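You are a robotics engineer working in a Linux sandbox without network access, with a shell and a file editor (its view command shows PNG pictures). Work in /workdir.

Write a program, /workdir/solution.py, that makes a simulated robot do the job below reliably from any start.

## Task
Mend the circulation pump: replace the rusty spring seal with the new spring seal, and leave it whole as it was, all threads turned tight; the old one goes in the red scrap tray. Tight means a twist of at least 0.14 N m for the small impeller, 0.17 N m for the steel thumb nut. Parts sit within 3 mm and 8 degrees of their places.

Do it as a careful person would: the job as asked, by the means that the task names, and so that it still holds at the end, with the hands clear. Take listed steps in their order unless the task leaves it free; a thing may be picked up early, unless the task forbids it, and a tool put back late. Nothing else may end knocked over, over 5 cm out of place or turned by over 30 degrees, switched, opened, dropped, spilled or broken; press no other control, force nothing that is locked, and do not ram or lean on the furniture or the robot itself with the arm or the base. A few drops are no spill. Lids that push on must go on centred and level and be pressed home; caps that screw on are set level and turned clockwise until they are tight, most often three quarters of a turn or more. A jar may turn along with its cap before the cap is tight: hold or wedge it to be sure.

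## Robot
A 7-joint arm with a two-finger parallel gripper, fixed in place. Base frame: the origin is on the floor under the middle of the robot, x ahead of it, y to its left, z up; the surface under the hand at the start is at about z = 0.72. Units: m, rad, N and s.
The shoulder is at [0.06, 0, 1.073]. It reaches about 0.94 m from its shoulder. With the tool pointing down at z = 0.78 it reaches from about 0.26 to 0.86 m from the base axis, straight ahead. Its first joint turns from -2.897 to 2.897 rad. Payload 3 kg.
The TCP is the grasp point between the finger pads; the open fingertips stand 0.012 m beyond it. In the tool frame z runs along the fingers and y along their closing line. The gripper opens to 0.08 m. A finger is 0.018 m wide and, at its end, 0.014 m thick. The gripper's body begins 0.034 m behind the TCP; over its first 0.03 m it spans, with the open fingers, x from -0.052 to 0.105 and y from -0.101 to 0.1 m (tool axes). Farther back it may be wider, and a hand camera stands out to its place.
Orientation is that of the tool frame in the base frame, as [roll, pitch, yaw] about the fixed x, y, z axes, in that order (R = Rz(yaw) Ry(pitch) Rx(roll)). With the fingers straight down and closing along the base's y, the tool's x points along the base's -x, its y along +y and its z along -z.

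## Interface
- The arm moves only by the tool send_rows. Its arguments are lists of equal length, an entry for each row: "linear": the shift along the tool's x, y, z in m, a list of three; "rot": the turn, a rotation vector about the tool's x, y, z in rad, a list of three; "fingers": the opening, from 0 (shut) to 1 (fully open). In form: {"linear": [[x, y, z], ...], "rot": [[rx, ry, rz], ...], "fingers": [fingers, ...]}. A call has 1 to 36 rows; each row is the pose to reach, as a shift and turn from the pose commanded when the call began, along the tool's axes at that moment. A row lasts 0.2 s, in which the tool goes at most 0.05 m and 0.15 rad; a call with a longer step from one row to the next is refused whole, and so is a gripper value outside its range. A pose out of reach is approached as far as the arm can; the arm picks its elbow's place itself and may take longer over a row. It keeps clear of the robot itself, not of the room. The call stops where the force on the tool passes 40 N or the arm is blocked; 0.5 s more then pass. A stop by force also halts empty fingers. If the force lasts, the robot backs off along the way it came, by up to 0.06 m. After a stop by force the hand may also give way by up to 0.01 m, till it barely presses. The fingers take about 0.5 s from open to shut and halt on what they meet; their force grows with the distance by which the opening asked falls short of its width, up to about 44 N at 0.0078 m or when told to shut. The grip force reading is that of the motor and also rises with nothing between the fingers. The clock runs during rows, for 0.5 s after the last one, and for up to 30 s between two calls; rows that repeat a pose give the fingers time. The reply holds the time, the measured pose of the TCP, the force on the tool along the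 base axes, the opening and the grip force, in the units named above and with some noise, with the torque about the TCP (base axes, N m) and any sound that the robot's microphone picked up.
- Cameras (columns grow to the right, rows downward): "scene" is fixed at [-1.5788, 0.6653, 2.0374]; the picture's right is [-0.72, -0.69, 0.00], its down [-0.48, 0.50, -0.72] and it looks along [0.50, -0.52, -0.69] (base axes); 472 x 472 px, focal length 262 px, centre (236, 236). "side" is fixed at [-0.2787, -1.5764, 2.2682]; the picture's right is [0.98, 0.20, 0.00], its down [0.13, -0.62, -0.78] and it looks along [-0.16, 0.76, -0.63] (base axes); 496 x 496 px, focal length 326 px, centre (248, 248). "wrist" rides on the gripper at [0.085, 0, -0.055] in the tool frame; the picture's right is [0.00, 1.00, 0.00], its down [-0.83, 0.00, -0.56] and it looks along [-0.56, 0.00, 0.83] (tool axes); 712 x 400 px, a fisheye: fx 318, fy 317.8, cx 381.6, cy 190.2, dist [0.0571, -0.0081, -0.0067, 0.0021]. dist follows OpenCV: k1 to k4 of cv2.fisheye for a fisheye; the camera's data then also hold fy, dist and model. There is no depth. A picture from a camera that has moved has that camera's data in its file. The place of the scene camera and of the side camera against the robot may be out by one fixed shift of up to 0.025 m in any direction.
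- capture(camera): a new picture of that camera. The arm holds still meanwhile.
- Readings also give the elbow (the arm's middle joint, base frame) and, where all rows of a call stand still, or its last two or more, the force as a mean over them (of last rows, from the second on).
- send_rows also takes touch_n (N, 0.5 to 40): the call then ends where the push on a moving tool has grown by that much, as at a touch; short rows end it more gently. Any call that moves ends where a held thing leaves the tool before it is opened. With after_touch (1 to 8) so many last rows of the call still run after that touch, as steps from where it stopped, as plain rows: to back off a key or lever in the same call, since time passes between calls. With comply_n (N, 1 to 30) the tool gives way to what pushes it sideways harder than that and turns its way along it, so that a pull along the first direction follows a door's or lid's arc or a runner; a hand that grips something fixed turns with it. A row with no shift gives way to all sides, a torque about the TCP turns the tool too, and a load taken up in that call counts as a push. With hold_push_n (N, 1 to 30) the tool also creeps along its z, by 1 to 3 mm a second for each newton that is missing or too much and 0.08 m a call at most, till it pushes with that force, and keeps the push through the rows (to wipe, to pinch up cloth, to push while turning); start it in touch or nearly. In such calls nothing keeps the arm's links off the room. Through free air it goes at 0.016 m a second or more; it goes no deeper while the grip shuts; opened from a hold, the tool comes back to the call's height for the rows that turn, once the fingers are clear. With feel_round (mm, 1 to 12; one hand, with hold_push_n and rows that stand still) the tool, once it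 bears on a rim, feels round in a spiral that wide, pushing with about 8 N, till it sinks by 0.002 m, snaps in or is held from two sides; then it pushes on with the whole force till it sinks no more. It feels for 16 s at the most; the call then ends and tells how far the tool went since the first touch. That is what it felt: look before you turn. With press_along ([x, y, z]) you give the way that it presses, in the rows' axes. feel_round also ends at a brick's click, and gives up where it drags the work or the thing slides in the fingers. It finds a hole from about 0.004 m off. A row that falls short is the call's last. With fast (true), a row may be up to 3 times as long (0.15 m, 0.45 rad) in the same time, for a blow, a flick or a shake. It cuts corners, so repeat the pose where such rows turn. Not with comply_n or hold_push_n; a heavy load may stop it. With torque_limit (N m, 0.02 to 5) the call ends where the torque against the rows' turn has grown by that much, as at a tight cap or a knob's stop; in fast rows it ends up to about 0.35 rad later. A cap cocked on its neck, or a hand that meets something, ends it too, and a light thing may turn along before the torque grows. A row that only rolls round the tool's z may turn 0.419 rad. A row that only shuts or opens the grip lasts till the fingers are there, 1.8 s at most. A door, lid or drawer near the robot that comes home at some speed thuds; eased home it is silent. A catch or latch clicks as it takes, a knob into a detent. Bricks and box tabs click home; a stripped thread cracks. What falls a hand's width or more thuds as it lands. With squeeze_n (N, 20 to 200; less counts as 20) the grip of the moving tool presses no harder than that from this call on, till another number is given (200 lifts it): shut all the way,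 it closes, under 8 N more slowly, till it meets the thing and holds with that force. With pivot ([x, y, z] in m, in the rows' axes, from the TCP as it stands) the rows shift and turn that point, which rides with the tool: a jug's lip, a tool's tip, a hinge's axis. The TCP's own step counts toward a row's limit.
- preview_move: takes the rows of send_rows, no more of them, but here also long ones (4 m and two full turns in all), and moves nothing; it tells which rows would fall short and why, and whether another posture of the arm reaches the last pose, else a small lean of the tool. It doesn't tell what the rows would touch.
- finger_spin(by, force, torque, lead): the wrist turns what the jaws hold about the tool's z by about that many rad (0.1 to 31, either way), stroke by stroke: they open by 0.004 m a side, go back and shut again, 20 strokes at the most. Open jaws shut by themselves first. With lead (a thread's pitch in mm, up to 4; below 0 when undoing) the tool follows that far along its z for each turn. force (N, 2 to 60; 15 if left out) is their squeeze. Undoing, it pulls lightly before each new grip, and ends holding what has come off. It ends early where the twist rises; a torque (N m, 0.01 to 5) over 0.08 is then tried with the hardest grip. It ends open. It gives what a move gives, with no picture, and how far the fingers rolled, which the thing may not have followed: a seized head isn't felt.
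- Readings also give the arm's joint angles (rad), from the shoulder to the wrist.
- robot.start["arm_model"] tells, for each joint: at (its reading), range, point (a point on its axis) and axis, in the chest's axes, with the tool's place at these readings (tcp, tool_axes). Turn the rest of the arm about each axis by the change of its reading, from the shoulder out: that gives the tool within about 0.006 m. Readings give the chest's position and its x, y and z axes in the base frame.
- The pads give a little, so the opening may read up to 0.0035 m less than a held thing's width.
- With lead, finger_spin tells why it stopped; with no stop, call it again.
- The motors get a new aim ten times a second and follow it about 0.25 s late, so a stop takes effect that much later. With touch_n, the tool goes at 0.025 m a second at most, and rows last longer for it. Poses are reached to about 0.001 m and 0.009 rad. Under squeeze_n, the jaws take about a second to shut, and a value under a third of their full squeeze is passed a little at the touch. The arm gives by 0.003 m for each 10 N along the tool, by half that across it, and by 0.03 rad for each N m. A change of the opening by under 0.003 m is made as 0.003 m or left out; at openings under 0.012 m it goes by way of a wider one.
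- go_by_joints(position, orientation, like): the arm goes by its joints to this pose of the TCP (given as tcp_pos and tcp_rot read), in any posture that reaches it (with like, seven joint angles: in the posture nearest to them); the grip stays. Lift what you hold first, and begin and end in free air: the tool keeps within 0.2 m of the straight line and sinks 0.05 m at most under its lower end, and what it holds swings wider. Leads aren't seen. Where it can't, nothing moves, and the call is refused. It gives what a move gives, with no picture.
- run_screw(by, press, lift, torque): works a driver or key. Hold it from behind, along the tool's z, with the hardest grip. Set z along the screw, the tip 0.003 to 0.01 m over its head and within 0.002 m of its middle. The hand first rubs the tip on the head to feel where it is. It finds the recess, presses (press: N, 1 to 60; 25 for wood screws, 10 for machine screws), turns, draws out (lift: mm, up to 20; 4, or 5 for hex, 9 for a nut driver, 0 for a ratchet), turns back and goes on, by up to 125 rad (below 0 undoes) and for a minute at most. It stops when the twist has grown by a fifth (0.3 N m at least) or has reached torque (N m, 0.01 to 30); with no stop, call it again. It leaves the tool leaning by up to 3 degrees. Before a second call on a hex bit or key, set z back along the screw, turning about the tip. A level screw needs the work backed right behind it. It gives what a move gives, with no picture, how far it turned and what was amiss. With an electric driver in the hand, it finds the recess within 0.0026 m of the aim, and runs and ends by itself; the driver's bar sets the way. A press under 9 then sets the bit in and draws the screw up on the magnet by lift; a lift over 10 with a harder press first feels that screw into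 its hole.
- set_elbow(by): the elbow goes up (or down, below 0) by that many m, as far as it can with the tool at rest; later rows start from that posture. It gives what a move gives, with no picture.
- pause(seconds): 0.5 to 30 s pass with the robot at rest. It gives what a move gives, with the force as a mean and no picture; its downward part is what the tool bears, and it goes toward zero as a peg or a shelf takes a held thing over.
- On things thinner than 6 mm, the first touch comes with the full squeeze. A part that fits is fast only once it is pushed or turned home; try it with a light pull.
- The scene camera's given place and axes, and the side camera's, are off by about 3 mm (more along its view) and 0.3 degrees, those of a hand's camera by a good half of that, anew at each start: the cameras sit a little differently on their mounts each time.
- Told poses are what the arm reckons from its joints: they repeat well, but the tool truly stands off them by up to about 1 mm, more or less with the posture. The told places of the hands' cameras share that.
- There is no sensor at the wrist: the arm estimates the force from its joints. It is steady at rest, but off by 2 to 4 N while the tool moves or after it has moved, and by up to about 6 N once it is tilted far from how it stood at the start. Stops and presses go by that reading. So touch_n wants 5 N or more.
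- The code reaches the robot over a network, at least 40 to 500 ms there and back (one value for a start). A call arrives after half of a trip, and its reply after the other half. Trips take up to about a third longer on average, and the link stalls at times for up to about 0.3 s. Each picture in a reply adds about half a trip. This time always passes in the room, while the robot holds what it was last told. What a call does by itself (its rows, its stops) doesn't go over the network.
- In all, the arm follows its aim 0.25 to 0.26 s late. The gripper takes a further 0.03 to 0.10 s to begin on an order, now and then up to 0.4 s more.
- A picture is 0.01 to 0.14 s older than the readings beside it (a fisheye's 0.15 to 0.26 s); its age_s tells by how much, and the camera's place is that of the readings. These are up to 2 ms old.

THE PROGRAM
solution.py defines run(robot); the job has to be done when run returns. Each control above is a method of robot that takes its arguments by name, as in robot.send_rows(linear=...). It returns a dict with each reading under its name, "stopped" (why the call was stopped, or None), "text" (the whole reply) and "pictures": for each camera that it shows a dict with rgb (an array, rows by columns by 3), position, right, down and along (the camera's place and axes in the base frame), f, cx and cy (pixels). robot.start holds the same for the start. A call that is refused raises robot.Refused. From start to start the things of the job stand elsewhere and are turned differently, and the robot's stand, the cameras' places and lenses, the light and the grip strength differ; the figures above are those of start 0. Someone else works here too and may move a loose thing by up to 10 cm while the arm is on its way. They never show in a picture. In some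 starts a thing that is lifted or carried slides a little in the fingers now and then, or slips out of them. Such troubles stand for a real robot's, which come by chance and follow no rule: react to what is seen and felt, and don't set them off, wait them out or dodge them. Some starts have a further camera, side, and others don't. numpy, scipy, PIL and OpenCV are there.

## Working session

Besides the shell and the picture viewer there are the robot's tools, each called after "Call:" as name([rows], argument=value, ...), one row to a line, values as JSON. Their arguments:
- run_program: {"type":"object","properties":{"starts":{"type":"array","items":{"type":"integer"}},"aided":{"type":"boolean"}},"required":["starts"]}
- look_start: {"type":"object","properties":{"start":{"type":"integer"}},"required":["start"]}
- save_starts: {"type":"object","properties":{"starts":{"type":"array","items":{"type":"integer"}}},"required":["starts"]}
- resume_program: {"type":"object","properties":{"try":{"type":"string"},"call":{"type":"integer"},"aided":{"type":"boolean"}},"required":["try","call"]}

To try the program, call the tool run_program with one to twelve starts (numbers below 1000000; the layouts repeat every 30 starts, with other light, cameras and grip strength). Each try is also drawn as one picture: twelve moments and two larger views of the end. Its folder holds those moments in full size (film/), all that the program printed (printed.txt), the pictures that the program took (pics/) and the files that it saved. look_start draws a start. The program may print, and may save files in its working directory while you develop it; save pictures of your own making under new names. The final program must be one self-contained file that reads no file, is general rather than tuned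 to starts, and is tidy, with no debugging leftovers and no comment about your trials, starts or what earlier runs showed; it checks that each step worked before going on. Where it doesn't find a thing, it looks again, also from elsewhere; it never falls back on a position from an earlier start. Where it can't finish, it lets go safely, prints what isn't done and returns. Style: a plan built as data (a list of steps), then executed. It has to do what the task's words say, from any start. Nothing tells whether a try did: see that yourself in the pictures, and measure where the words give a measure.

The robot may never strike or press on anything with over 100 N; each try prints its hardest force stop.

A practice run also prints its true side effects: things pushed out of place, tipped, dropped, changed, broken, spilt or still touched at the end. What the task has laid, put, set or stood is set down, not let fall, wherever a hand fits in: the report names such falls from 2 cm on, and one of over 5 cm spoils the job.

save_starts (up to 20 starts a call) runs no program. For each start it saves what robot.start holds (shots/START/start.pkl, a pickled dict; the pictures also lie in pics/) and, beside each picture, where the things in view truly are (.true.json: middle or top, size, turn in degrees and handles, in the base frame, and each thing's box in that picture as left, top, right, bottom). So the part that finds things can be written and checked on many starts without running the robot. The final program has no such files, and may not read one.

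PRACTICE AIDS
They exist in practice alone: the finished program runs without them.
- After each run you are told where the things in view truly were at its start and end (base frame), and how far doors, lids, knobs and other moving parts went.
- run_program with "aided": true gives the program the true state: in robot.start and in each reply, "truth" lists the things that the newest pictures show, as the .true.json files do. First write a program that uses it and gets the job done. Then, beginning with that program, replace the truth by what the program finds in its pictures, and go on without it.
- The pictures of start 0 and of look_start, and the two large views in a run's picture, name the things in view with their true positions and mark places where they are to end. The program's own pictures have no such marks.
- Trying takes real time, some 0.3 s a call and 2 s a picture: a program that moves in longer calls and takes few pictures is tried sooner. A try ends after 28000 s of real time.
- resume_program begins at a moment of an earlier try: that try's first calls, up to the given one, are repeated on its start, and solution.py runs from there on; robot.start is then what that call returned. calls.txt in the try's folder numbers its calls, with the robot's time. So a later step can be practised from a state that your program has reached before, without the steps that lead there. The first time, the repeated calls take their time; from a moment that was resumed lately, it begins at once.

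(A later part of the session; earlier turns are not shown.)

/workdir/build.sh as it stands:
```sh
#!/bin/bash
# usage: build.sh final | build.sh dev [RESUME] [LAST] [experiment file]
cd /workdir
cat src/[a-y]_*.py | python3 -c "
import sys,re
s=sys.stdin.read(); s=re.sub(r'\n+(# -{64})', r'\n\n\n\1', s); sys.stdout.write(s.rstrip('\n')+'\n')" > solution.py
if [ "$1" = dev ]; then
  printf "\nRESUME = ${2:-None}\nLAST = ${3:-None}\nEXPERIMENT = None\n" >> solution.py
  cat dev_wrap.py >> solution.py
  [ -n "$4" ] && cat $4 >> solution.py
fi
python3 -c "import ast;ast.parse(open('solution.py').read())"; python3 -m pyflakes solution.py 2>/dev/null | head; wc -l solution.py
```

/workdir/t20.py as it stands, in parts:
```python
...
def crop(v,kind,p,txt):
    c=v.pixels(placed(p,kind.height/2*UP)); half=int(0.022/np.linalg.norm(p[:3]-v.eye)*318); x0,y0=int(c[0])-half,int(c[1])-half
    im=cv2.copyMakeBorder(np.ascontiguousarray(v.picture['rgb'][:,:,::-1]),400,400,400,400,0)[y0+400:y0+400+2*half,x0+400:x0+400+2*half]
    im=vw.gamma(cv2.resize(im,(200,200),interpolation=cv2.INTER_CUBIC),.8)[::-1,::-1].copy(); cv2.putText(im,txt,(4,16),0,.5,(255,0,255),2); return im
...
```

```bash
cd /workdir && sed -n 330,600p src/e_mechanic.py; cat src/f_plan.py
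```

```text
                self.pick_up(part)

    def take_straight(self, part):
        """Gets a part upright into an upright hand, by way of the table if it lies badly."""
        for _ in range(8):
            self.take(part)
            if self.hold.tilt == 0 and not part.fallen:
                return
            self.put_aside()
        raise Setback("a part cannot be stood upright")

    # ------------------------------------------------------------ at the pump

    def reach_round(self, part, way=0):
        """Puts the open fingers round a fitted part, with the wrist wound up for a turn that way."""
        arm, kind = self.arm, part.kind
        tcp = part.pose[:3] + kind.grip * UP
        yaw = arm.yaw_for(tcp, -way * arm.SWING) if way else part.home[3]
        self.travel(tcp + 0.022 * UP, yaw, 0.0, kind.opening)
        arm.settle(tcp + 0.022 * UP)
        if arm.lower(tcp[2], slow=0.0) and arm.tcp[2] > tcp[2] + 0.002:
            raise Setback("something is in the way of the fingers")

    def feel_top(self, part):
        """Presses the fingertips on a part's place. Gives how far its top stands over where it belongs."""
        arm, kind = self.arm, part.kind
        tcp = part.home[:3] + (kind.height + FINGERTIP) * UP
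        above = tcp + (kind.rest + 0.016) * UP
        self.travel(above, arm.yaw if kind.turns else part.home[3], 0.0, kind.feeler)
        arm.settle(above)
        arm.lower(tcp[2] - 0.004 - 0.0004 * kind.push, kind.push, slow=kind.rest + 0.014)
        height = arm.tcp[2] - tcp[2]
        part.pose = part.home + [0, 0, max(height, 0), 0]
        arm.rise(above[2])
        return height

    def unscrew(self, part):
        """Turns a part until a light pull lifts it off its thread."""
        arm, kind = self.arm, part.kind
        rise = kind.rest * arm.SWING / (np.pi * kind.turns)
        top = part.home[2] + kind.rest
        self.reach_round(part, -1)
        for _ in range(int(2 * kind.rest / rise) + 3):
            left = top - part.pose[2]
            arm.stroke(-1, np.clip(left, 0, rise), kind.width - 0.008)
            part.pose, z = part.pose + [0, 0, np.clip(left, 0, rise), 0], arm.aim[2]
            if left < 1.3 * rise:
                if not self.grip(part):
                    raise Setback("the fingers have lost a threaded part")
                if not arm.rise(z + 0.007, step=0.0012, touch_n=7):
                    return
                arm.rise(z)
                self.let_go()
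                part.pose[:2] = part.home[:2]
            arm.wind_up(-1, kind.opening)
        raise Setback("a thread does not come undone")

    def offer(self, part):
        """Lowers the held part onto its stud, shaft or seat until it rests there."""
        arm, kind, hold = self.arm, part.kind, self.hold
        above = part.home[:3] + (kind.entry + 0.012) * UP

        def hand():
            yaw = arm.yaw_for(above, -arm.SWING) if kind.turns else part.home[3] - kind.keyed * hold.turn
            return above - tool_axes(yaw) @ hold.offset, yaw

        def height():
            return self.held_pose()[2] - part.home[2] - kind.rest

        self.travel(*hand())
        if not self.recheck_hold():
            return False
        arm.settle(*hand())
        arm.lower(arm.aim[2] - height() - 0.005, 7.0, slow=0.022)
        if height() > 0.002:
            self.recheck_hold()
        if height() > 0.002:
            arm.send([(0, 0, 0, 0, 0, 0, arm.opening)] * 3, hold_push_n=8, feel_round=4)
            arm.lower(arm.aim[2] - height() - 0.005, 7.0)
        return height() < 0.002

    def mount_part(self, part):
        """Fetches a loose part and brings it onto its place, still held."""
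        for _ in range(4):
            self.take_straight(part)
            if self.hold.seen is not None and self.offer(part):
                return
            self.put_aside()
        raise Setback("a part does not go onto its place")

    # ------------------------------------------------------------ steps of the plan

    def survey(self):
        """Measures the pump, the camera's mounting and the table, and finds the tray and the new seal."""
        arm, self.bench = self.arm, None
        pump, first = self.find_pump()
        views = [self.look_from(placed(pump, [-0.08, 0.16, 0.38]), pump[3]), first]
        views += [self.look_from(placed(pump, [0, 0, 0.21]), pump[3] + turn, 0.0) for turn in (1.57, 0, -1.57)]
        pump, self.mount, misses = calibrate(views, pump)
        if (misses < 2.5).sum() < 8:
            raise Setback("the pump's nuts are not seen clearly")
        top = NUT.seat + NUT.height + FINGERTIP
        arm.move(placed(pump, [*STUDS[0], top + 0.03]), opening=0.0)
        if not arm.lower(pump[2] + top - 0.012):
            raise Setback("no nut is felt where it is seen")
        pump[2] = arm.tcp[2] - top
        arm.move(arm.aim + 0.04 * UP, opening=NUT.opening)
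        pump, self.mount, _ = calibrate(views, pump)

        bench = self.bench = Bench(pump, views)
        places = dict(zip(NUTS, STUDS))
        for name, kind in KINDS.items():
            home = np.array([*placed(pump, [*places.get(name, (0, 0)), kind.seat]), pump[3]])
            self.parts[name] = Part(kind, home) if kind is NEW_SEAL else Part(kind, home, home.copy())
        bench.parts, seal, housing = list(self.parts.values()), self.parts["new seal"], self.parts["housing"]
        seal.fitted = False
        if not any(bench.find_tray(view) for view in views[:2]):
            self.search_tray()
        if not any(bench.find(view, seal, view.tcp, 0.3) for view in views):
            self.search(seal)
        feet, costs = bench.free_spots(housing, arm.shoulder)
        housing.spot = feet[np.argmin(costs)] if len(feet) else None

    def take_off(self, part):
        """Unscrews or lifts a part off the pump."""
        arm, kind = self.arm, part.kind
        if not part.fitted:
            return
        if kind.turns:
            self.unscrew(part)
        else:
            self.reach_round(part)
            if not self.grip(part):
                raise Setback("a part is not where it belongs")
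        z = arm.aim[2]
        if arm.rise(part.home[2] + kind.grip + kind.entry + 0.008, step=0.004, touch_n=30):
            arm.rise(z, step=0.004)
            self.let_go()
            raise Setback("a part does not come off")
        part.fitted = False

    def park(self, part):
        """Stands a part on the table, out of the way."""
        if self.hold or part.fitted or part.pose is None or part.pose[2] > self.bench.level + 0.02:
            self.take(part)
            self.put_aside()

    def scrap(self, part):
        """Stands a part in the red tray, unless it is seen there. If it fell in, it is lifted and set down."""
        bench = self.bench
        for _ in range(4):
            inside = False
            if not self.hold and not part.fitted:
                self.search_tray()
                if not bench.find(self.view, part, bench.tray, 0.2):
                    self.search(part, part.pose)
                inside = bench.in_tray(part.pose[:3], -0.005)
            if inside and not part.fallen:
                return
            try:
                self.take_straight(part)
            except Cramped:
                if inside and not self.hold:
                    return
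                raise
            self.set_down(self.tray_spots)
        raise Setback("the part is not in the tray")

    def put_on(self, part):
        """Puts a part in its place, and presses or screws it home."""
        arm, kind = self.arm, part.kind
        if not part.fitted:
            self.mount_part(part)
            if kind.turns:
                arm.rise(arm.aim[2] - 0.0007)
                arm.stroke(1, -0.0007, arm.opening)
            else:
                arm.lower(part.home[2] + self.hold.offset[2] - 0.003 - 0.0004 * kind.push, kind.push, slow=0.03)
            self.let_go()
            part.fitted, part.pose = True, np.array([*part.home[:2], part.pose[2], part.home[3]])
        elif kind.turns:
            self.reach_round(part, 1)
        if kind.turns:
            self.run_down(part)
        if abs(self.feel_top(part)) > 0.0018:
            self.take_off(part)
            raise Setback("a part does not go home")

    def run_down(self, part):
        """Spins a part down its thread with a light grip, which slips once it is home."""
        arm, kind = self.arm, part.kind
        drop = kind.rest * arm.SWING / (np.pi * kind.turns)
        arm.wind_up(1, kind.opening)
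        arm.move(part.pose[:3] + kind.grip * UP)
        for left in range(int(np.ceil(kind.rest / drop)), 0, -1):
            step = np.clip(part.pose[2] - part.home[2], 0, drop)
            arm.stroke(1, -step, kind.width - 0.005, arm.ROLL_PER_ROW if left > 2 else arm.SLIDING_ROLL)
            part.pose = part.pose - [0, 0, step, 0]
            arm.wind_up(1, kind.opening)

    def resists(self, part):
        """Tells whether a threaded part holds against more than the twist that counts as tight."""
        arm = self.arm
        arm.set_fingers(part.kind.opening)
        arm.roll(0.1)
        arm.set_fingers(0.0)
        return arm.roll(0.3, 0.03, torque_limit=part.kind.twist + 0.03)

    def tighten(self, part):
        """Turns a part with the hardest grip, which slips on it once it is tight, and tries it twice."""
        arm = self.arm
        self.reach_round(part, 1)
        for _ in range(5):
            arm.set_fingers(0.0)
            arm.roll(3.0, 0.12)
            tight = self.resists(part) and self.resists(part)
            arm.wind_up(1, part.kind.opening)
            if tight:
                return
        raise Setback("a thread does not come tight")

    def withdraw(self):
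        """Lifts the hand clear, and checks that the pump is whole."""
        pump = self.bench.pump
        view = self.look_from(placed(pump, [0, 0, 0.25]), pump[3])
        if any(fit(view, NUT.shape, self.parts[nut].home, 0.002)[1] < 0.25 for nut in NUTS):
            raise Setback("the pump does not look whole")

    def empty_hand(self):
        if self.hold:
            self.put_aside()

    def stand_clear(self):
        """Lifts the hand clear. A part that is still in it is first stood on whatever is below."""
        if self.hold:
            self.arm.lower(self.bench.level)
            self.let_go()
        self.arm.rise(max(self.arm.aim[2], TABLE_GUESS + 0.25))

    # ------------------------------------------------------------ carrying out

    def recover(self, setback):
        """Sees to a part that has slipped, or that the hand still holds on the pump."""
        if self.hold and isinstance(setback, Slipped):
            self.note_slip()
        elif self.hold and self.hold.part.fitted:
            self.arm.lower(self.hold.part.home[2] + self.hold.part.kind.grip)
            self.let_go()

    def perform(self, step):
        """Does a step, again after a setback. Tells whether it has worked out."""
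        setback, self.shunned = None, []
        for _ in range(6):
            try:
                self.recover(setback)
                step.skill(self, *([self.parts[step.part]] if step.part else []))
                return True
            except Exception as error:  # whatever it is, the arm must not be left as it stands
                setback = error
                self.shunned.append((self.arm.yaw, self.arm.tilt))
                print(f"{step}: {setback}")
        return False
# ---------------------------------------------------------------- the plan

class Step(NamedTuple):
    skill: object
    part: str = ""

    def __str__(self):
        return f"{self.skill.__name__.replace('_', ' ')} {self.part}".strip()


PLAN = [
    Step(Mechanic.survey),
    *(Step(skill, part) for part in (*NUTS, "housing", "wear ring", "impeller")
      for skill in (Mechanic.take_off, Mechanic.park)),
    Step(Mechanic.take_off, "rusty seal"),
    Step(Mechanic.scrap, "rusty seal"),
    Step(Mechanic.put_on, "new seal"),
    Step(Mechanic.put_on, "impeller"),
    Step(Mechanic.tighten, "impeller"),
    Step(Mechanic.put_on, "wear ring"),
    Step(Mechanic.put_on, "housing"),
    *(Step(Mechanic.put_on, nut) for nut in NUTS),
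    *(Step(Mechanic.tighten, nut) for nut in NUTS),
    Step(Mechanic.scrap, "rusty seal"),
    Step(Mechanic.withdraw),
]
RETREAT = [Step(Mechanic.empty_hand), Step(Mechanic.stand_clear)]


def run(robot):
    mechanic = Mechanic(robot)
    for index, step in enumerate(PLAN):
        if not mechanic.perform(step):
            for way_out in RETREAT:
                mechanic.perform(way_out)
            print("Not done:", "; ".join(map(str, PLAN[index:])))
            return
    print("The pump is mended, and the rusty seal is in the scrap tray.")
```

```bash
cd /workdir && cat src/d_arm.py
```

```text
# ---------------------------------------------------------------- the arm

class Arm:
    """Moves the hand, and keeps track of the pose that the robot was last told.

    A row is a shift and a turn in the tool's axes, and an opening. The wrist angle is that of
    the last joint from the middle of its range, with the hand upright; it grows clockwise.
    """
    UPPER_ARM, FOREARM = 0.327, 0.393
    SWING, WRIST_LIMIT, STEEP = 2.45, 2.68, 0.33
    UNDER_FOREARM = np.array([(x, y, -0.095) for x in np.arange(-0.18, 0.06, 0.02) for y in np.arange(-3, 4) * 0.02])
    ROLL_PER_ROW, SLIDING_ROLL = 0.41, 0.16

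    def __init__(self, robot):
        model = robot.start["arm_model"]
        self.robot, self.wrist_middle, self.wrist_bias = robot, np.mean(model["range"][-1]), None
        self.shoulder = np.add(robot.start["chest position"], model["point"][1])
        self.read(robot.start)
        self.aim_at_reading()
        self.opening, self.tilt = self.width, np.arctan2(-self.axes[2, 0], -self.axes[2, 2])
        self.load = None

    def read(self, reply):
        self.tcp = np.array(reply["tcp_pos"], float)
        self.axes = Rotation.from_euler("xyz", reply["tcp_rot"]).as_matrix()
        self.width = reply["width"]
        plain = self.bearing(self.tcp) - np.arctan2(-self.axes[0, 1], self.axes[1, 1])
        if self.axes[2, 2] < -0.995 or self.wrist_bias is None:
            self.wrist_bias = reply["joint angles"][-1] - self.wrist_middle - plain
        self.wrist = wrap(plain + self.wrist_bias)

    def aim_at_reading(self):
        self.aim, self.aim_axes = self.tcp, self.axes
        self.yaw = np.arctan2(-self.axes[0, 1], self.axes[1, 1])

    def bearing(self, points):
        offset = np.asarray(points)[..., :2] - self.shoulder[:2]
        return np.arctan2(offset[..., 1], offset[..., 0])

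    def turn_to(self, tcps, yaws):
        """The turn that brings the hand to a yaw at a place, and the wrist angle there."""
        unturned = self.wrist + wrap(self.bearing(tcps) - self.bearing(self.tcp))
        wrist = wrap(unturned + self.yaw - yaws)
        return unturned - wrist, wrist

    def yaw_for(self, tcp, wrist):
        """The yaw that the hand has at a place with this wrist angle."""
        return self.yaw + self.turn_to(tcp, self.yaw)[1] - wrist

    def wrist_centre(self, tcps, axes):
        """Where the forearm ends, from the shoulder, for poses of the tool."""
        along = axes[..., 2]
        back = tcps - 0.207 * along - self.shoulder
        outward = back - (back * along).sum(-1, keepdims=True) * along
        return back - 0.088 * outward / np.linalg.norm(outward, axis=-1, keepdims=True)

    def stretch(self, tcps, axes):
        """The share of its length that the arm needs for poses of the tool."""
        return np.linalg.norm(self.wrist_centre(tcps, axes), axis=-1) / (self.UPPER_ARM + self.FOREARM)

    def effort(self, tcps, yaws, tilts):
        """What poses of the hand cost the arm: more near the ends of its joints, and 99 past them."""
        upper, fore, axes, steep = self.UPPER_ARM, self.FOREARM, tool_axes(yaws, tilts), abs(tilts) > self.STEEP
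        turns, wrists = self.turn_to(tcps, yaws)
        centres = self.wrist_centre(tcps, axes)
        length = np.linalg.norm(centres, axis=-1)
        sag = np.arccos(np.minimum((length ** 2 + fore ** 2 - upper ** 2) / (2 * length * fore), 1))
        lean = np.arctan2((axes[..., 2] * heading(self.bearing(tcps))).sum(-1), -axes[..., 2, 2])
        bend = lean + sag - np.arccos(-centres[..., 2] / length)  # how far the hand is bent back from the forearm
        costs = 0.01 * abs(turns) + 0.1 * (abs(wrists) > self.SWING) + 1.0 * (bend > 0.33)
        costs += 0.5 * (abs(wrists) + abs(tilts) > 2.6) * (tilts != 0) + 0.3 * (bend > -0.3) * steep
        stretch = np.maximum(length / (upper + fore), steep * self.stretch(tcps + 0.15 * UP, tool_axes(yaws)))
        return np.where((abs(wrists) < self.WRIST_LIMIT) & (stretch < 0.989), costs, 99)

    def send(self, rows, **options):
        """Runs one call. Tells whether it ended at the touch or the torque that was asked for."""
        rows = np.array(rows, float)
        reply = self.robot.send_rows(linear=rows[:, :3].tolist(), rot=rows[:, 3:6].tolist(),
                                     fingers=np.clip(rows[:, 6] / FULL_OPENING, 0, 1).tolist(), **options)
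        self.read(reply)
        self.opening, stop = rows[-1, 6], reply["stopped"] or ""
        shift = self.aim_axes @ rows[-1, :3]
        if "row's line" in stop:
            self.aim = self.aim + shift * (shift @ (self.tcp - self.aim)) / (shift @ shift + 1e-12)
        elif stop or "hold_push_n" in options:
            self.aim_at_reading()
        else:
            self.aim = self.aim + shift
            self.aim_axes = self.aim_axes @ Rotation.from_rotvec(rows[-1, 3:6]).as_matrix()
            self.yaw = np.arctan2(-self.aim_axes[0, 1], self.aim_axes[1, 1])
        if self.load and ("left the tool" in stop or self.width < self.load - 0.004):
            raise Slipped("the part has left the fingers")
        if np.linalg.norm(self.tcp - self.aim) > 0.012 or "out of reach" in reply["text"]:
            self.aim_at_reading()
            raise Setback("the arm has fallen short")
        if stop and "asked" not in stop and "hold_push_n" not in options:
            raise Setback(stop)
        return bool(stop)

    def path(self, tcp, yaw, tilt, step):
        """Poses [x, y, z, yaw, tilt] along a straight line from the present aim on.

        A steeply tilted hand is set upright while it turns, so that the wrist does not wind up.
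        """
        start = np.array([*self.aim, self.yaw, self.tilt])
        goal = np.array([*tcp, self.yaw + (0 if yaw is None else self.turn_to(tcp, yaw)[0]),
                         self.tilt if tilt is None else tilt])
        detour = abs(goal[3] - start[3]) > 0.3 and max(abs(start[4]), abs(goal[4])) > self.STEEP
        poses = [start]
        for corner in [start * [1, 1, 1, 1, 0], goal * [1, 1, 1, 1, 0], goal] if detour else [goal]:
            way = corner - poses[-1]
            count = max(np.linalg.norm(way[:3]) / step, np.linalg.norm(way[3:]) / 0.125, 1)
            poses += list(np.linspace(poses[-1], corner, int(np.ceil(count)) + 1)[1:])
        return np.array(poses)

    def move(self, tcp, yaw=None, tilt=None, opening=None, step=0.047, **options):
        """Goes along a straight line and comes to rest. Tells whether a touch ended the move."""
        path = self.path(tcp, yaw, tilt, step)
        path = np.vstack([path[1:], path[-1]])
        for poses in np.array_split(path, int(np.ceil(len(path) / 24))):
            turns = Rotation.from_matrix(self.aim_axes.T @ tool_axes(poses[:, 3], poses[:, 4])).as_rotvec()
            openings = np.full(len(poses), self.opening if opening is None else opening)
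            try:
                if self.send(np.c_[(poses[:, :3] - self.aim) @ self.aim_axes, turns, openings], **options):
                    return True
            except Setback:
                self.tilt = np.arctan2(-self.axes[2, 0], -self.axes[2, 2])
                raise
            self.tilt = poses[-1, 4]
        if not options:
            self.ease_aim_to_reading()
        return False

    def ease_aim_to_reading(self):
        """Keeps the reckoned aim from drifting away from the robot's own."""
        off = Rotation.from_matrix(self.aim_axes.T @ self.axes).as_rotvec()
        self.aim = self.aim + 0.3 * (self.tcp - self.aim)
        self.aim_axes = self.aim_axes @ Rotation.from_rotvec(0.3 * off).as_matrix()

    def settle(self, tcp, yaw=None):
        """Goes to a place in free air and trims away what it misses by."""
        self.move(tcp, yaw, 0.0)
        for _ in range(2):
            if apart(tcp, self.tcp) > 0.0005:
                self.move(self.aim + 0.7 * (tcp - self.tcp))

    def rise(self, z, **options):
        return self.move([*self.aim[:2], z], **options)

    def lower(self, z, force=6.0, slow=0.018):
        """Goes down by feel, the last stretch slowly. Tells whether a touch ended the move."""
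        return any(self.move([*self.aim[:2], goal], step=step, touch_n=force)
                   for goal, step in ((z + slow, 0.005), (z, 0.0015)) if self.aim[2] > goal + 0.001)

    def set_fingers(self, opening, **options):
        self.send([(0, 0, 0, 0, 0, 0, opening)], **options)

    def roll_angles(self, angle, per_row):
        count = int(np.ceil(abs(angle) / per_row + 1e-6))
        return np.arange(1, count + 1) * angle / count

    def roll(self, angle, per_row=ROLL_PER_ROW, **options):
        """Turns the hand clockwise on the spot. Tells whether the torque ended the turn."""
        return self.send([(0, 0, 0, 0, 0, a, self.opening) for a in self.roll_angles(angle, per_row)], **options)

    def stroke(self, way, rise, shut, per_row=ROLL_PER_ROW):
        """Grips, turns to the end of the wrist's swing and follows the thread."""
        angles = self.roll_angles(way * self.SWING - self.wrist, per_row)
        self.send([*((0, 0, 0, 0, 0, angle, shut) for angle in (0, *angles)), (0, 0, -rise, 0, 0, angles[-1], shut)])

    def wind_up(self, way, wide):
        """Opens the fingers and turns back to where a stroke that way begins."""
        angles = self.roll_angles(-way * self.SWING - self.wrist, self.ROLL_PER_ROW)
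        self.send([(0, 0, 0, 0, 0, angle, wide) for angle in (0, *angles)])
```

```bash
cd /workdir && ./build.sh dev && cut -d' ' -f1-4 runs/036_start132/calls.txt | awk '$4=="capture"{printf "%s@%s ", $1,$2}' ; echo; ls runs/036_start132/pics | grep png | tr '\n' ' '
```

```text
1615 solution.py
1@0.1 3@3.0 5@5.6 7@9.6 9@13.5 11@17.5 53@121.1 59@131.7 95@228.4 101@238.4 135@330.4 141@340.9 155@367.2 161@378.0 172@396.1 178@406.9 204@467.4 210@477.9 222@501.3 228@512.2 231@515.9 234@520.1 239@528.5 243@534.5 259@564.2 264@573.0 269@583.3 310@689.0 316@699.6 318@701.9 323@710.5 327@718.3 385@853.7 390@862.3 395@872.4 410@895.8 415@904.5 418@909.1 434@936.2 438@942.2 440@945.7 445@954.2 450@966.1 484@1060.9 489@1069.2 493@1075.8 527@1169.3 532@1177.8 535@1183.0 627@1373.6 629@1377.0 
000_scene.png 000_side.png 000_wrist.png 001_wrist.png 003_wrist.png 006_wrist.png 008_wrist.png 011_wrist.png 013_wrist.png 071_wrist.png 078_wrist.png 123_wrist.png 129_wrist.png 169_wrist.png 176_wrist.png 191_wrist.png 198_wrist.png 209_wrist.png 216_wrist.png 244_wrist.png 251_wrist.png 264_wrist.png 270_wrist.png 273_wrist.png 276_wrist.png 282_wrist.png 286_wrist.png 303_wrist.png 308_wrist.png 313_wrist.png 358_wrist.png 364_wrist.png 366_wrist.png 371_wrist.png 375_wrist.png 437_wrist.png 442_wrist.png 447_wrist.png 462_wrist.png 468_wrist.png 471_wrist.png 487_wrist.png 491_wrist.png 493_wrist.png 499_wrist.png 504_wrist.png 540_wrist.png 545_wrist.png 549_wrist.png 584_wrist.png 590_wrist.png 593_wrist.png 688_wrist.png 690_wrist.png 
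```

Call:
run_program(starts=[132], aided=true)

```text
start 132: the program ran to its end; ended at 1218 s after 553 calls; force stops 0; side effects: none; picture: runs/037_start132/film.png
truly, at the start (base frame, m): new spring seal middle [0.609, 0.498, 0.728], turned 111.0 degrees; small pump housing middle [0.623, 0.312, 0.828], turned -45.0 degrees; steel thumb nut middle [0.667, 0.356, 0.847], turned -45.0 degrees; steel thumb nut middle [0.569, 0.325, 0.847], turned -45.0 degrees; steel thumb nut middle [0.636, 0.257, 0.847], turned -45.0 degrees; red scrap tray top [0.476, 0.579, 0.724], turned 8.0 degrees
truly, at the end (base frame, m): wear ring middle [0.626, 0.315, 0.832], turned 139.0 degrees; small pump housing middle [0.623, 0.313, 0.828], turned -45.0 degrees; small impeller middle [0.626, 0.315, 0.823], turned -75.0 degrees; steel thumb nut middle [0.667, 0.356, 0.847], turned 120.0 degrees; steel thumb nut middle [0.569, 0.325, 0.847], turned -69.0 degrees; steel thumb nut middle [0.636, 0.257, 0.847], turned 118.0 degrees; rusty spring seal middle [0.475, 0.581, 0.732], turned -30.0 degrees; red scrap tray top [0.476, 0.579, 0.724], turned 8.0 degrees; red scrap tray middle [0.476, 0.579, 0.735], turned 8.0 degrees; pump leaflet middle [0.649, 0.682, 0.853], turned -44.0 degrees
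done, 1218 s, cpu 19
```

```bash
cd /workdir && cp final_035.py solution.py && sed -n 264,392p runs/036_start132/calls.txt | awk '{printf "%s:%s ", $1,$2} END{print ""}'; echo; grep -n "====" runs/037_start132/log.txt | sed -n 14,22p; awk '/==== 15/,/==== 17/' runs/037_start132/log.txt | cut -c1-210
```

```text
264:573.0 265:574.9 266:578.5 267:581.9 268:583.1 269:583.3 270:584.8 271:586.0 272:587.1 273:588.2 274:592.2 275:593.3 276:596.9 277:598.0 278:601.2 279:602.3 280:605.9 281:609.2 282:612.8 283:616.2 284:619.8 285:623.2 286:630.2 287:633.6 288:640.5 289:643.9 290:645.2 291:646.8 292:648.0 293:649.4 294:651.9 295:653.1 296:657.7 297:662.1 298:663.3 299:664.5 300:666.4 301:670.0 302:673.3 303:676.9 304:677.9 305:680.1 306:681.6 307:682.9 308:687.1 309:688.7 310:689.0 311:690.6 312:693.7 313:696.9 314:698.1 315:699.4 316:699.6 317:701.6 318:701.9 319:703.8 320:707.0 321:709.1 322:710.2 323:710.5 324:712.3 325:716.9 326:718.0 327:718.3 328:719.6 329:720.8 330:722.0 331:726.1 332:727.2 333:730.8 334:732.0 335:735.1 336:736.3 337:739.9 338:743.3 339:746.9 340:750.2 341:753.8 342:755.0 343:756.2 344:760.7 345:765.1 346:766.2 347:767.4 348:769.3 349:770.7 350:771.8 351:775.8 352:779.2 353:782.8 354:785.9 355:789.5 356:792.9 357:800.3 358:803.6 359:810.6 360:813.9 361:815.2 362:816.3 363:817.5 364:818.8 365:822.0 366:823.2 367:825.1 368:826.3 369:827.4 370:829.4 371:830.6 372:836.6 373:837.9 374:838.9 375:840.1 376:841.2 377:842.3 378:843.3 379:844.4 380:845.5 381:848.1 382:849.5 383:851.9 384:853.4 385:853.7 386:855.5 387:858.7 388:860.9 389:862.0 390:862.3 391:864.3 392:867.7 

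283: 199  459.6 ==== 13 take off rusty seal
292: 206  474.9 ==== 14 scrap rusty seal
317: 219  495.7 ==== 15 put on new seal
357: 241  536.4 ==== 16 put on impeller
419: 282  640.3 ==== 17 tighten impeller
442: 299  667.6 ==== 18 put on wear ring
487: 326  712.2 ==== 19 put on housing
530: 351  752.5 ==== 20 put on left nut
592: 394  864.3 ==== 21 put on right nut
 219  495.7 ==== 15 put on new seal
 219  495.7 > put_on new seal
 219  495.7   > pick_up new seal
 219  495.7     > choose_hand new seal
 219  495.7     < choose_hand uv [118.3,141.6,0.0] yaw -24 tilt 0
 220  498.7     . 6r d[-118.4,-152.4,84.3] rz0.42 f33  -> [608.4,498.3,825.5] w33.1 g0 F[-1, 1, -1] Tz-0.18 J7 1.22
 221  499.9     . 2r d[-0.2,0.1,28.1] rz-0.00 f33  -> [608.6,498.6,796.9] w33.1 g0 F[-1, 0, -2] Tz-0.09 J7 1.22
 222  499.9     picture
 222  499.9     > review 
 222  499.9     < review left nut [56.6,160.7,0.0] est-true [-0.3,0.7,0.5] tilt 0 yaw 145.0; rusty seal [81.6,294.7,4.0] est-true [-0.3,0.1,0.5] tilt 0 yaw -30.0; new seal [118.7,141.6,0.0] est-true [0.1,1.0,0.
 222  499.9     > choose_hand new seal
 222  499.9     < choose_hand uv [118.7,141.6,0.0] yaw -24 tilt 0
 223  501.9     . 2r d[-0.4,0.2,-0.0] rz-0.00 f33  -> [608.6,498.5,797.0] w33.1 g0 F[0, 0, -1] Tz-0.09 J7 1.22
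 224  505.0     . 12r d[0.0,0.0,52.0] rz-0.00 f33 {'touch_n': 6.0} -> [608.8,499.1,744.8] w33.1 g0 F[0, 0, 2] Tz0.03 J7 1.22
 225  507.2     . 7r d[-0.0,0.0,8.0] rz0.00 f33 {'touch_n': 6.0} -> [609.2,499.2,737.4] w33.1 g0 F[2, 2, 0] Tz0.03 J7 1.22
 226  508.3     . 1r d[0.0,0.0,0.0] rz0.00 f15  -> [609.1,499.1,737.2] w22.1 g39 F[2, 2, 0] Tz0.03 J7 1.22
 226  508.3     > note_hold new seal
 227  508.3       picture
 227  508.3     < note_hold True offset [0.1,-0.0,16.7] seen [0.3,0.8,16.7] turn -21.0 est-true [0.1,0.1,0.5] tilt 0 yaw 111.0
 227  508.3     > draw_in new seal
 227  508.3   > offer new seal
 228  510.4     . 4r d[0.0,-0.0,-109.2] rz-0.00 f15  -> [609.1,499.1,846.1] w22.1 g39 F[-1, -2, 1] Tz0.18 J7 1.22
 229  512.9     . 9r d[50.5,-177.6,-2.0] rz-0.42 f15  -> [625.4,315.3,848.0] w22.1 g39 F[-1, 1, -1] Tz-0.07 J7 0.61
 229  512.9     > recheck_hold new seal
 230  512.9       picture
 230  512.9     < recheck_hold True offset [0.1,0.0,16.3] seen [0.3,0.8,16.3] turn -21.0 est-true [0.3,0.3,0.7] tilt 0 yaw 135.0
 231  514.4     . 2r d[0.1,-0.0,0.3] rz-0.00 f15  -> [625.3,315.5,847.9] w22.1 g39 F[-1, 1, -1] Tz-0.07 J7 0.61
 232  515.8     . 3r d[0.0,-0.0,7.1] rz-0.00 f15 {'touch_n': 7.0} -> [625.6,315.6,840.9] w22.1 g38 F[0, 1, 1] Tz0.13 J7 0.61
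 233  519.8     . 16r d[-0.0,-0.0,22.0] rz0.00 f15 {'touch_n': 7.0} -> [625.7,314.7,818.4] w22.1 g38 F[2, 0, 2] Tz0.20 J7 0.62
 233  519.8   < offer True h [0.3,-0.3,10.6]
 234  524.0   . 17r d[-0.0,-0.0,22.8] rz0.00 f15 {'touch_n': 22.0} -> [626.2,315.3,807.4] w22.1 g38 F[0, 1, 0] Tz0.02 J7 0.62 STOP stopped in row 17: the force on the tool changed by as much as was ask
 235  525.1   . 1r d[0.0,0.0,0.0] rz0.00 f33  -> [626.2,315.3,807.3] w33.1 g0 F[0, 1, 0] Tz0.01 J7 0.62
 235  525.1   > feel_top new seal
 236  526.3     . 2r d[0.0,0.0,-38.1] rz0.00 f33  -> [627.2,315.5,845.6] w33.1 g0 F[0, 0, 1] Tz0.05 J7 0.61
 237  527.6     . 2r d[0.6,0.2,-6.0] rz-0.00 f15  -> [625.7,315.0,851.2] w15.1 g0 F[0, 0, -1] Tz0.04 J7 0.61
 238  528.7     . 2r d[0.1,0.1,-0.1] rz-0.00 f15  -> [625.7,315.0,851.2] w15.1 g0 F[0, 0, -1] Tz0.04 J7 0.61
 239  530.5     . 4r d[0.0,-0.0,14.7] rz-0.00 f15 {'touch_n': 22.0} -> [626.1,315.0,836.7] w15.1 g0 F[1, -1, 0] Tz0.01 J7 0.61
 240  535.3     . 22r d[-0.0,-0.0,30.0] rz0.00 f15 {'touch_n': 22.0} -> [625.6,315.0,819.3] w15.1 g0 F[0, -1, 1] Tz0.04 J7 0.62 STOP stopped in row 21: the force on the tool changed by as much as was ask
 241  536.4     . 2r d[0.0,0.0,-32.2] rz0.00 f15  -> [625.5,315.1,850.6] w15.1 g0 F[3, 0, -1] Tz-0.04 J7 0.61
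 241  536.4   < feel_top -0.2 mm
 241  536.4 ==== 16 put on impeller
 241  536.4 > put_on impeller
 241  536.4   > pick_up impeller
 241  536.4     > choose_hand impeller
 241  536.4     < choose_hand uv [20.0,401.3,0.0] yaw 42 tilt 0
 242  539.7     . 10r d[-19.4,401.4,5.7] rz-0.73 f40  -> [355.7,612.6,844.8] w40.1 g0 F[-1, -1, 0] Tz-0.07 J7 0.59
 243  540.9     . 2r d[-0.2,-0.0,31.3] rz0.00 f40  -> [356.3,612.6,814.0] w40.1 g0 F[-1, 1, 0] Tz0.05 J7 0.61
 244  540.9     picture
 244  540.9     > review 
 244  540.9     < review impeller [20.4,401.3,0.0] est-true [-1.0,0.2,0.5] tilt 0 yaw 136.0; rusty seal [82.1,294.7,4.0] est-true [-0.0,0.4,0.5] tilt 0 yaw -30.0
 244  540.9     > choose_hand impeller
 244  540.9     < choose_hand uv [20.4,401.3,0.0] yaw 42 tilt 0
 245  542.8     . 2r d[-0.4,-0.1,0.0] rz0.00 f40  -> [355.9,613.3,813.9] w40.1 g0 F[0, 1, -1] Tz0.03 J7 0.61
 246  546.0     . 12r d[0.0,-0.0,52.0] rz0.00 f40 {'touch_n': 6.0} -> [355.7,613.5,761.9] w40.1 g0 F[0, 0, 0] Tz-0.05 J7 0.62
 247  548.1     . 7r d[-0.0,-0.0,8.0] rz0.00 f40 {'touch_n': 6.0} -> [356.1,613.5,753.8] w40.1 g0 F[-1, 0, 0] Tz0.01 J7 0.62
 248  549.3     . 1r d[0.0,0.0,0.0] rz0.00 f22  -> [356.0,613.5,753.7] w29.0 g31 F[-1, 0, 0] Tz0.02 J7 0.62
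 248  549.3     > note_hold impeller
 249  549.3       picture
 249  549.3     < note_hold True offset [0.3,-0.0,33.2] seen [0.7,0.5,33.2] turn -87.0 est-true [-0.0,0.2,0.5] tilt 0 yaw 136.0
 249  549.3     > draw_in impeller
 249  549.3   > offer impeller
 250  551.4     . 4r d[0.0,0.0,-138.1] rz0.00 f22  -> [355.7,613.0,892.1] w29.0 g32 F[0, 0, 0] Tz-0.03 J7 0.58
 251  556.4     . 21r d[283.9,-284.4,-0.4] rz-2.46 f22  -> [625.2,314.2,892.9] w29.0 g31 F[0, 0, -1] Tz0.18 J7 -2.32
 252  557.5     . 2r d[0.1,-0.2,27.6] rz-0.00 f22  -> [624.9,314.5,865.3] w29.0 g31 F[-2, -1, 0] Tz0.07 J7 -2.30
 252  557.5     > recheck_hold impeller
 253  557.5       picture
 253  557.5     < recheck_hold True offset [0.3,-0.0,35.3] seen [0.7,0.5,35.3] turn -87.0 est-true [0.2,-1.3,-1.0] tilt 0 yaw -82.0
 254  559.4     . 3r d[0.1,0.0,-1.9] rz-0.15 f22  -> [624.8,314.6,867.2] w29.0 g31 F[-2, 0, 0] Tz0.18 J7 -2.44
 255  560.5     . 2r d[0.0,-0.0,2.9] rz-0.00 f22 {'touch_n': 7.0} -> [624.9,315.2,864.1] w29.0 g31 F[0, 0, -1] Tz0.13 J7 -2.44
 256  563.7     . 16r d[0.0,0.0,22.0] rz0.00 f22 {'touch_n': 7.0} -> [624.9,315.0,850.7] w29.0 g31 F[-1, 0, -1] Tz-0.06 J7 -2.43 STOP stopped in row 12: the force on the tool changed by as much as was ask
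 256  563.7     > recheck_hold impeller
 257  563.7       picture
 257  563.7     < recheck_hold True offset [0.3,0.0,33.9] seen [0.7,0.5,33.9] turn -87.0 est-true [-0.8,0.2,-0.2] tilt 0 yaw -74.0
 258  574.0     . 3r d[0.0,0.0,0.0] rz0.00 f22 {'hold_push_n': 8, 'feel_round': 4} -> [625.3,314.1,844.5] w29.0 g31 F[0, 0, 2] Tz-0.04 J7 -2.42 STOP stopped in row 3: it sank and bears again, or is held from tw
 259  575.5     . 4r d[0.0,-0.0,3.6] rz-0.00 f22 {'touch_n': 7.0} -> [625.3,314.0,844.5] w29.0 g31 F[1, 0, 1] Tz-0.03 J7 -2.42 STOP stopped in row 4: the force on the tool changed by as much as was aske
 259  575.5   < offer True h [0.3,-0.7,3.1]
 260  576.7   . 2r d[0.0,-0.0,0.7] rz-0.00 f22  -> [625.3,314.0,844.5] w29.0 g31 F[1, 0, 4] Tz-0.04 J7 -2.42
 261  580.2   . 14r d[0.0,0.0,0.7] rz4.87 f22  -> [626.1,314.0,843.5] w29.0 g31 F[1, 2, 2] Tz-0.03 J7 1.97
 262  581.8   . 1r d[0.0,0.0,0.0] rz0.00 f40  -> [626.1,313.9,843.5] w40.1 g0 F[-1, -2, -1] Tz0.01 J7 1.98
 262  581.8   > run_down impeller
 263  584.9     . 12r d[0.0,0.0,0.0] rz-4.43 f40  -> [625.1,314.4,843.2] w40.1 g0 F[0, 0, 0] Tz0.04 J7 -2.02
 264  586.1     . 2r d[0.4,-0.8,0.2] rz0.00 f40  -> [625.3,315.1,843.0] w40.1 g0 F[0, 0, 0] Tz-0.02 J7 -2.01
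 265  589.6     . 13r d[0.0,0.0,1.1] rz4.46 f25  -> [625.8,314.3,841.9] w29.3 g19 F[-1, -1, 0] Tz0.05 J7 2.01
 266  592.8     . 12r d[0.0,0.0,0.0] rz-4.46 f40  -> [625.9,314.8,842.2] w40.3 g0 F[0, 1, 0] Tz-0.18 J7 -2.00
 267  596.3     . 13r d[0.0,0.0,1.0] rz4.45 f25  -> [625.6,314.8,841.2] w29.3 g19 F[3, -1, 0] Tz0.09 J7 2.00
 268  599.8     . 12r d[0.0,0.0,0.0] rz-4.45 f40  -> [626.0,315.2,840.8] w40.3 g0 F[0, 0, 0] Tz-0.03 J7 -2.00
 269  604.1     . 13r d[0.0,0.0,0.0] rz4.45 f25  -> [625.4,314.6,840.2] w29.0 g19 F[0, 1, -1] Tz0.02 J7 2.00
 270  608.2     . 12r d[0.0,0.0,0.0] rz-4.45 f40  -> [625.2,314.9,840.7] w40.1 g0 F[0, 0, 1] Tz-0.15 J7 -2.00
 271  615.2     . 30r d[0.0,0.0,0.0] rz4.45 f25  -> [625.2,315.2,840.7] w29.3 g19 F[-4, 0, -1] Tz0.26 J7 2.00
 272  618.7     . 12r d[0.0,0.0,0.0] rz-4.45 f40  -> [625.4,315.7,841.2] w40.3 g0 F[0, 0, -1] Tz-0.05 J7 -2.00
 273  625.6     . 30r d[0.0,0.0,0.0] rz4.45 f25  -> [625.1,315.4,840.7] w29.3 g18 F[-1, -1, 0] Tz0.23 J7 2.00
 274  628.8     . 12r d[0.0,0.0,0.0] rz-4.45 f40  -> [625.9,315.1,840.6] w40.3 g0 F[1, 1, -2] Tz0.08 J7 -2.02
 274  628.8   > feel_top impeller
 275  630.0     . 2r d[0.0,-0.0,-23.5] rz-0.00 f40  -> [625.0,314.3,865.0] w40.3 g0 F[1, 0, 0] Tz0.06 J7 -2.02
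 276  631.1     . 2r d[0.2,-0.1,-6.3] rz0.00 f13  -> [625.5,315.7,870.6] w13.4 g0 F[0, 0, 0] Tz0.10 J7 -2.02
 277  632.3     . 2r d[-0.2,0.1,-0.1] rz0.00 f13  -> [625.5,315.7,870.6] w13.4 g0 F[0, 0, 0] Tz0.11 J7 -2.02
 278  633.4     . 2r d[-0.4,0.3,-0.3] rz0.00 f13  -> [625.0,314.2,871.3] w13.4 g0 F[0, -1, 0] Tz0.11 J7 -2.02
 279  634.6     . 2r d[0.4,-0.4,0.2] rz0.00 f13  -> [625.6,315.5,870.5] w13.4 g0 F[1, 1, -1] Tz0.16 J7 -2.02
 280  635.9     . 3r d[-0.0,-0.0,8.6] rz0.00 f13 {'touch_n': 7.0} -> [625.2,315.7,862.5] w13.4 g0 F[0, 0, 2] Tz0.24 J7 -2.02
 281  639.1     . 14r d[-0.0,0.0,18.5] rz0.00 f13 {'touch_n': 7.0} -> [625.0,315.1,850.6] w13.4 g0 F[0, 0, 0] Tz0.14 J7 -2.01 STOP stopped in row 12: the force on the tool changed by as much as was ask
 282  640.3     . 2r d[0.0,-0.0,-20.4] rz0.00 f13  -> [625.8,315.4,870.7] w13.4 g0 F[0, 2, 0] Tz-0.06 J7 -2.02
 282  640.3   < feel_top 0.1 mm
 282  640.3 ==== 17 tighten impeller
```

```bash
cd /workdir && python3 -c "
from PIL import Image
n=['282','286','303','308','313','358','364','375']
ims=[Image.open(f'runs/036_start132/pics/{k}_wrist.png').convert('RGB').crop((150,0,620,400)) for k in n]
W=Image.new('RGB',(470*4,800))
for i,im in enumerate(ims): W.paste(im,((i%4)*470,(i//4)*400))
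W.save('v/s132.png')"
```

```text
(no output)
```

View /workdir/v/s132.png

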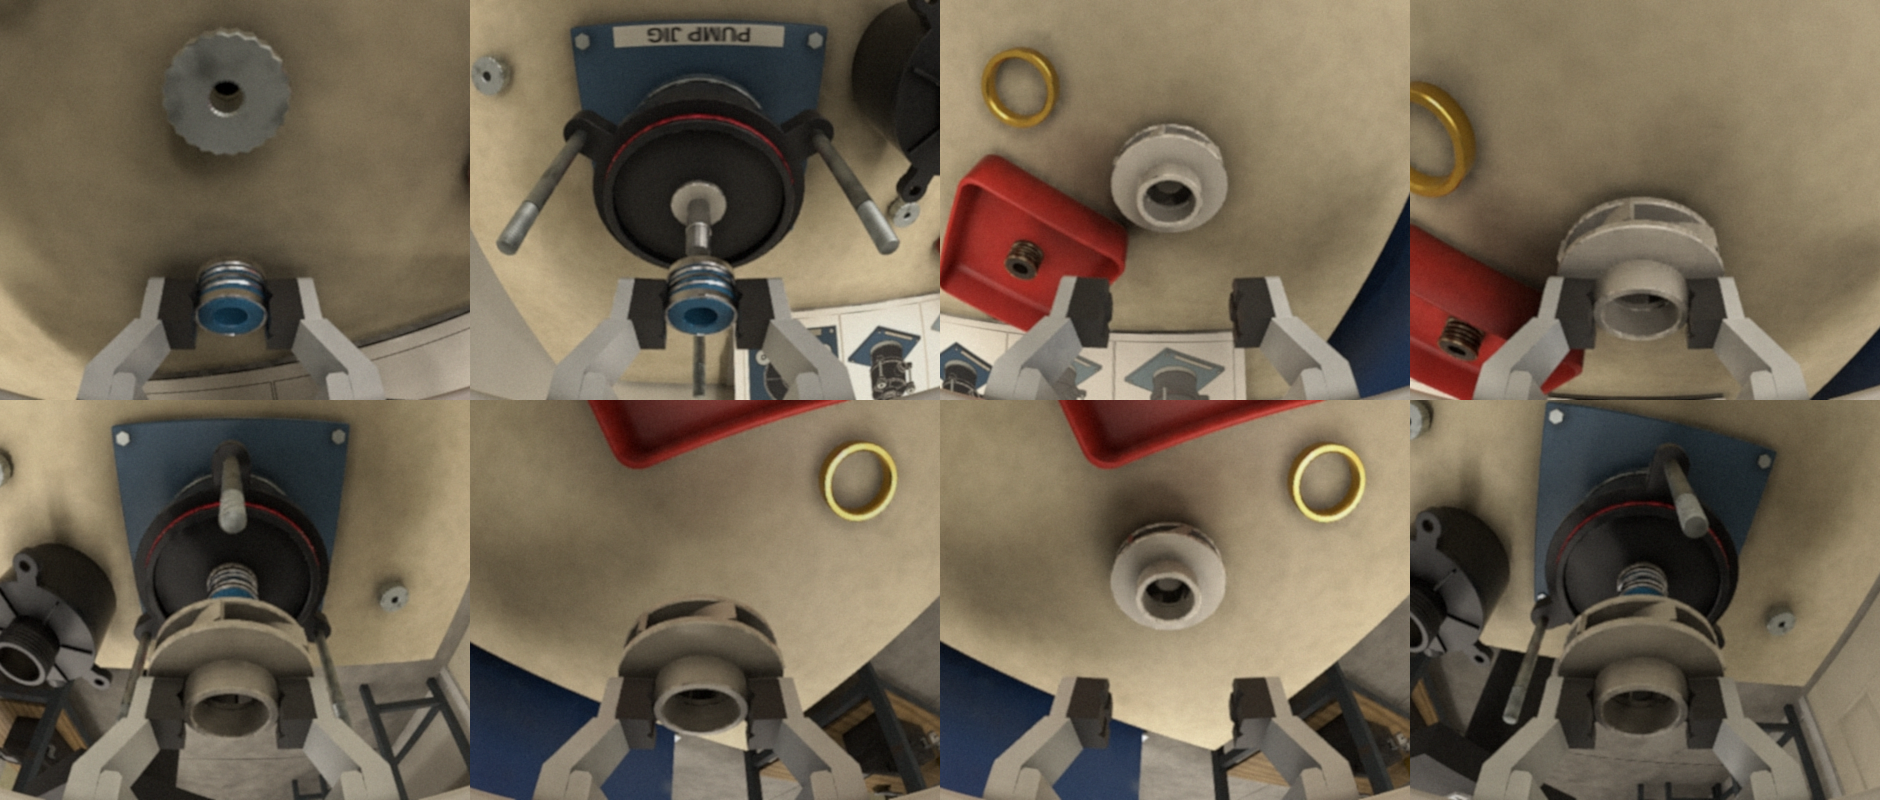

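```bash
cd /workdir && cat > probe.py <<'EOF'
import numpy as np
def run(robot):
    s = robot.start
    print(s["text"][:900])
    r = robot.capture(camera="wrist")
    for t in r.get("truth") or []:
        if any(k in t["name"] for k in ("impeller", "new", "nut")) and "centre" in t:
            print(t["name"], t["centre"], t.get("foot_top_z"), "tilt", t.get("tilt"), "yaw", t.get("yaw"))
EOF
cp probe.py solution.py
```

```text
(no output)
```

Call:
resume_program(try="036_start132", call=274, aided=true)

```text
start 132: the program ran to its end; ended at 593 s after 1 calls; force stops 0; side effects: we impeller is still touched; picture: runs/038_start132/film.png
truly, at the start (base frame, m): new spring seal middle [0.609, 0.498, 0.728], turned 111.0 degrees; small pump housing middle [0.623, 0.312, 0.828], turned -45.0 degrees; steel thumb nut middle [0.667, 0.356, 0.847], turned -45.0 degrees; steel thumb nut middle [0.569, 0.325, 0.847], turned -45.0 degrees; steel thumb nut middle [0.636, 0.257, 0.847], turned -45.0 degrees; red scrap tray top [0.476, 0.579, 0.724], turned 8.0 degrees
truly, at the end (base frame, m): new spring seal middle [0.626, 0.315, 0.799], turned 129.0 degrees; wear ring middle [0.382, 0.519, 0.724], turned -45.0 degrees; small pump housing middle [0.49, 0.373, 0.76], turned -60.0 degrees; small impeller middle [0.626, 0.315, 0.827], turned -1.0 degrees; steel thumb nut middle [0.467, 0.468, 0.726], turned 133.0 degrees; steel thumb nut middle [0.551, 0.468, 0.726], turned 40.0 degrees; steel thumb nut middle [0.679, 0.188, 0.726], turned 73.0 degrees; red scrap tray top [0.476, 0.579, 0.724], turned 8.0 degrees; red scrap tray middle [0.476, 0.579, 0.735], turned 8.0 degrees; pump leaflet middle [0.649, 0.682, 0.853],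 turned -44.0 degrees
time_s: 592.2
tcp_pos: [0.6258, 0.3147, 0.8437]
tcp_rot: [-3.137, 0.0, 0.982]
wrist_force: [0.7, -1.8, 1.9]
ft_torque: [0.01, -0.13, 0.05]
width: 0.0293
grip_force: 31.1
joint angles: [-0.159, 0.777, 0.745, 1.792, -0.679, 0.852, -3.211]
elbow: [0.3299, 0.0131, 1.2561]
joints allow a turn about the tool's z of: [6.283, -0.524]
chest position: [-0.0001, -0.0001, 1.0728]
chest axes: [[1.0, 0.0, 0.0], [0.0, 1.0, 0.0], [0.0, 0.0, 1.0]]
stopped in row 16: the force on the tool changed by as much as was asked; the commanded pose now lies on the row's line, as far along as the tool got
new spring seal [0.626, 0.315, 0.799] [0.791, 0.807] tilt 0 yaw 129.0
small impeller [0.626, 0.315, 0.827] [0.811, 0.842] tilt 0 yaw -1.0
steel thumb nut [0.467, 0.468, 0.726] [0.72, 0.733] tilt 0 yaw 133.0
steel thumb nut [0.551, 0.468, 0.726] [0.72, 0.733] tilt 0 yaw 40.0
steel thumb nut [0.679, 0.188, 0.726] [0.72, 0.733] tilt 0 yaw 73.0
```

Call:
resume_program(try="036_start132", call=296, aided=true)

```text
start 132: the program ran to its end; ended at 658 s after 1 calls; force stops 0; side effects: none; picture: runs/039_start132/film.png
truly, at the start (base frame, m): new spring seal middle [0.609, 0.498, 0.728], turned 111.0 degrees; small pump housing middle [0.623, 0.312, 0.828], turned -45.0 degrees; steel thumb nut middle [0.667, 0.356, 0.847], turned -45.0 degrees; steel thumb nut middle [0.569, 0.325, 0.847], turned -45.0 degrees; steel thumb nut middle [0.636, 0.257, 0.847], turned -45.0 degrees; red scrap tray top [0.476, 0.579, 0.724], turned 8.0 degrees
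truly, at the end (base frame, m): wear ring middle [0.382, 0.519, 0.724], turned -45.0 degrees; small pump housing middle [0.49, 0.373, 0.76], turned -60.0 degrees; small impeller middle [0.626, 0.315, 0.825], turned 35.0 degrees; steel thumb nut middle [0.467, 0.468, 0.726], turned 133.0 degrees; steel thumb nut middle [0.551, 0.468, 0.726], turned 40.0 degrees; steel thumb nut middle [0.679, 0.188, 0.726], turned 73.0 degrees; rusty spring seal middle [0.476, 0.58, 0.732], turned -30.0 degrees; red scrap tray top [0.476, 0.579, 0.724], turned 8.0 degrees; red scrap tray middle [0.476, 0.579, 0.735], turned 8.0 degrees; pump leaflet middle [0.649, 0.682, 0.853], turned -44.0 degrees
time_s: 657.7
tcp_pos: [0.6252, 0.3155, 0.8691]
tcp_rot: [3.14, 0.002, -1.826]
wrist_force: [0.2, -2.2, 0.3]
ft_torque: [0.21, 0.05, 0.0]
width: 0.0403
grip_force: 0.0
joint angles: [0.218, 0.578, 0.316, 1.829, -0.243, 0.773, -0.654]
elbow: [0.2869, 0.0771, 1.2951]
joints allow a turn about the tool's z of: [3.316, -3.316]
chest position: [-0.0001, -0.0001, 1.0728]
chest axes: [[1.0, 0.0, 0.0], [0.0, 1.0, 0.0], [0.0, 0.0, 1.0]]
small impeller [0.626, 0.315, 0.825] [0.81, 0.841] tilt 0 yaw 35.0
steel thumb nut [0.467, 0.468, 0.726] [0.72, 0.733] tilt 0 yaw 133.0
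steel thumb nut [0.551, 0.468, 0.726] [0.72, 0.733] tilt 0 yaw 40.0
steel thumb nut [0.679, 0.188, 0.726] [0.72, 0.733] tilt 0 yaw 73.0
```

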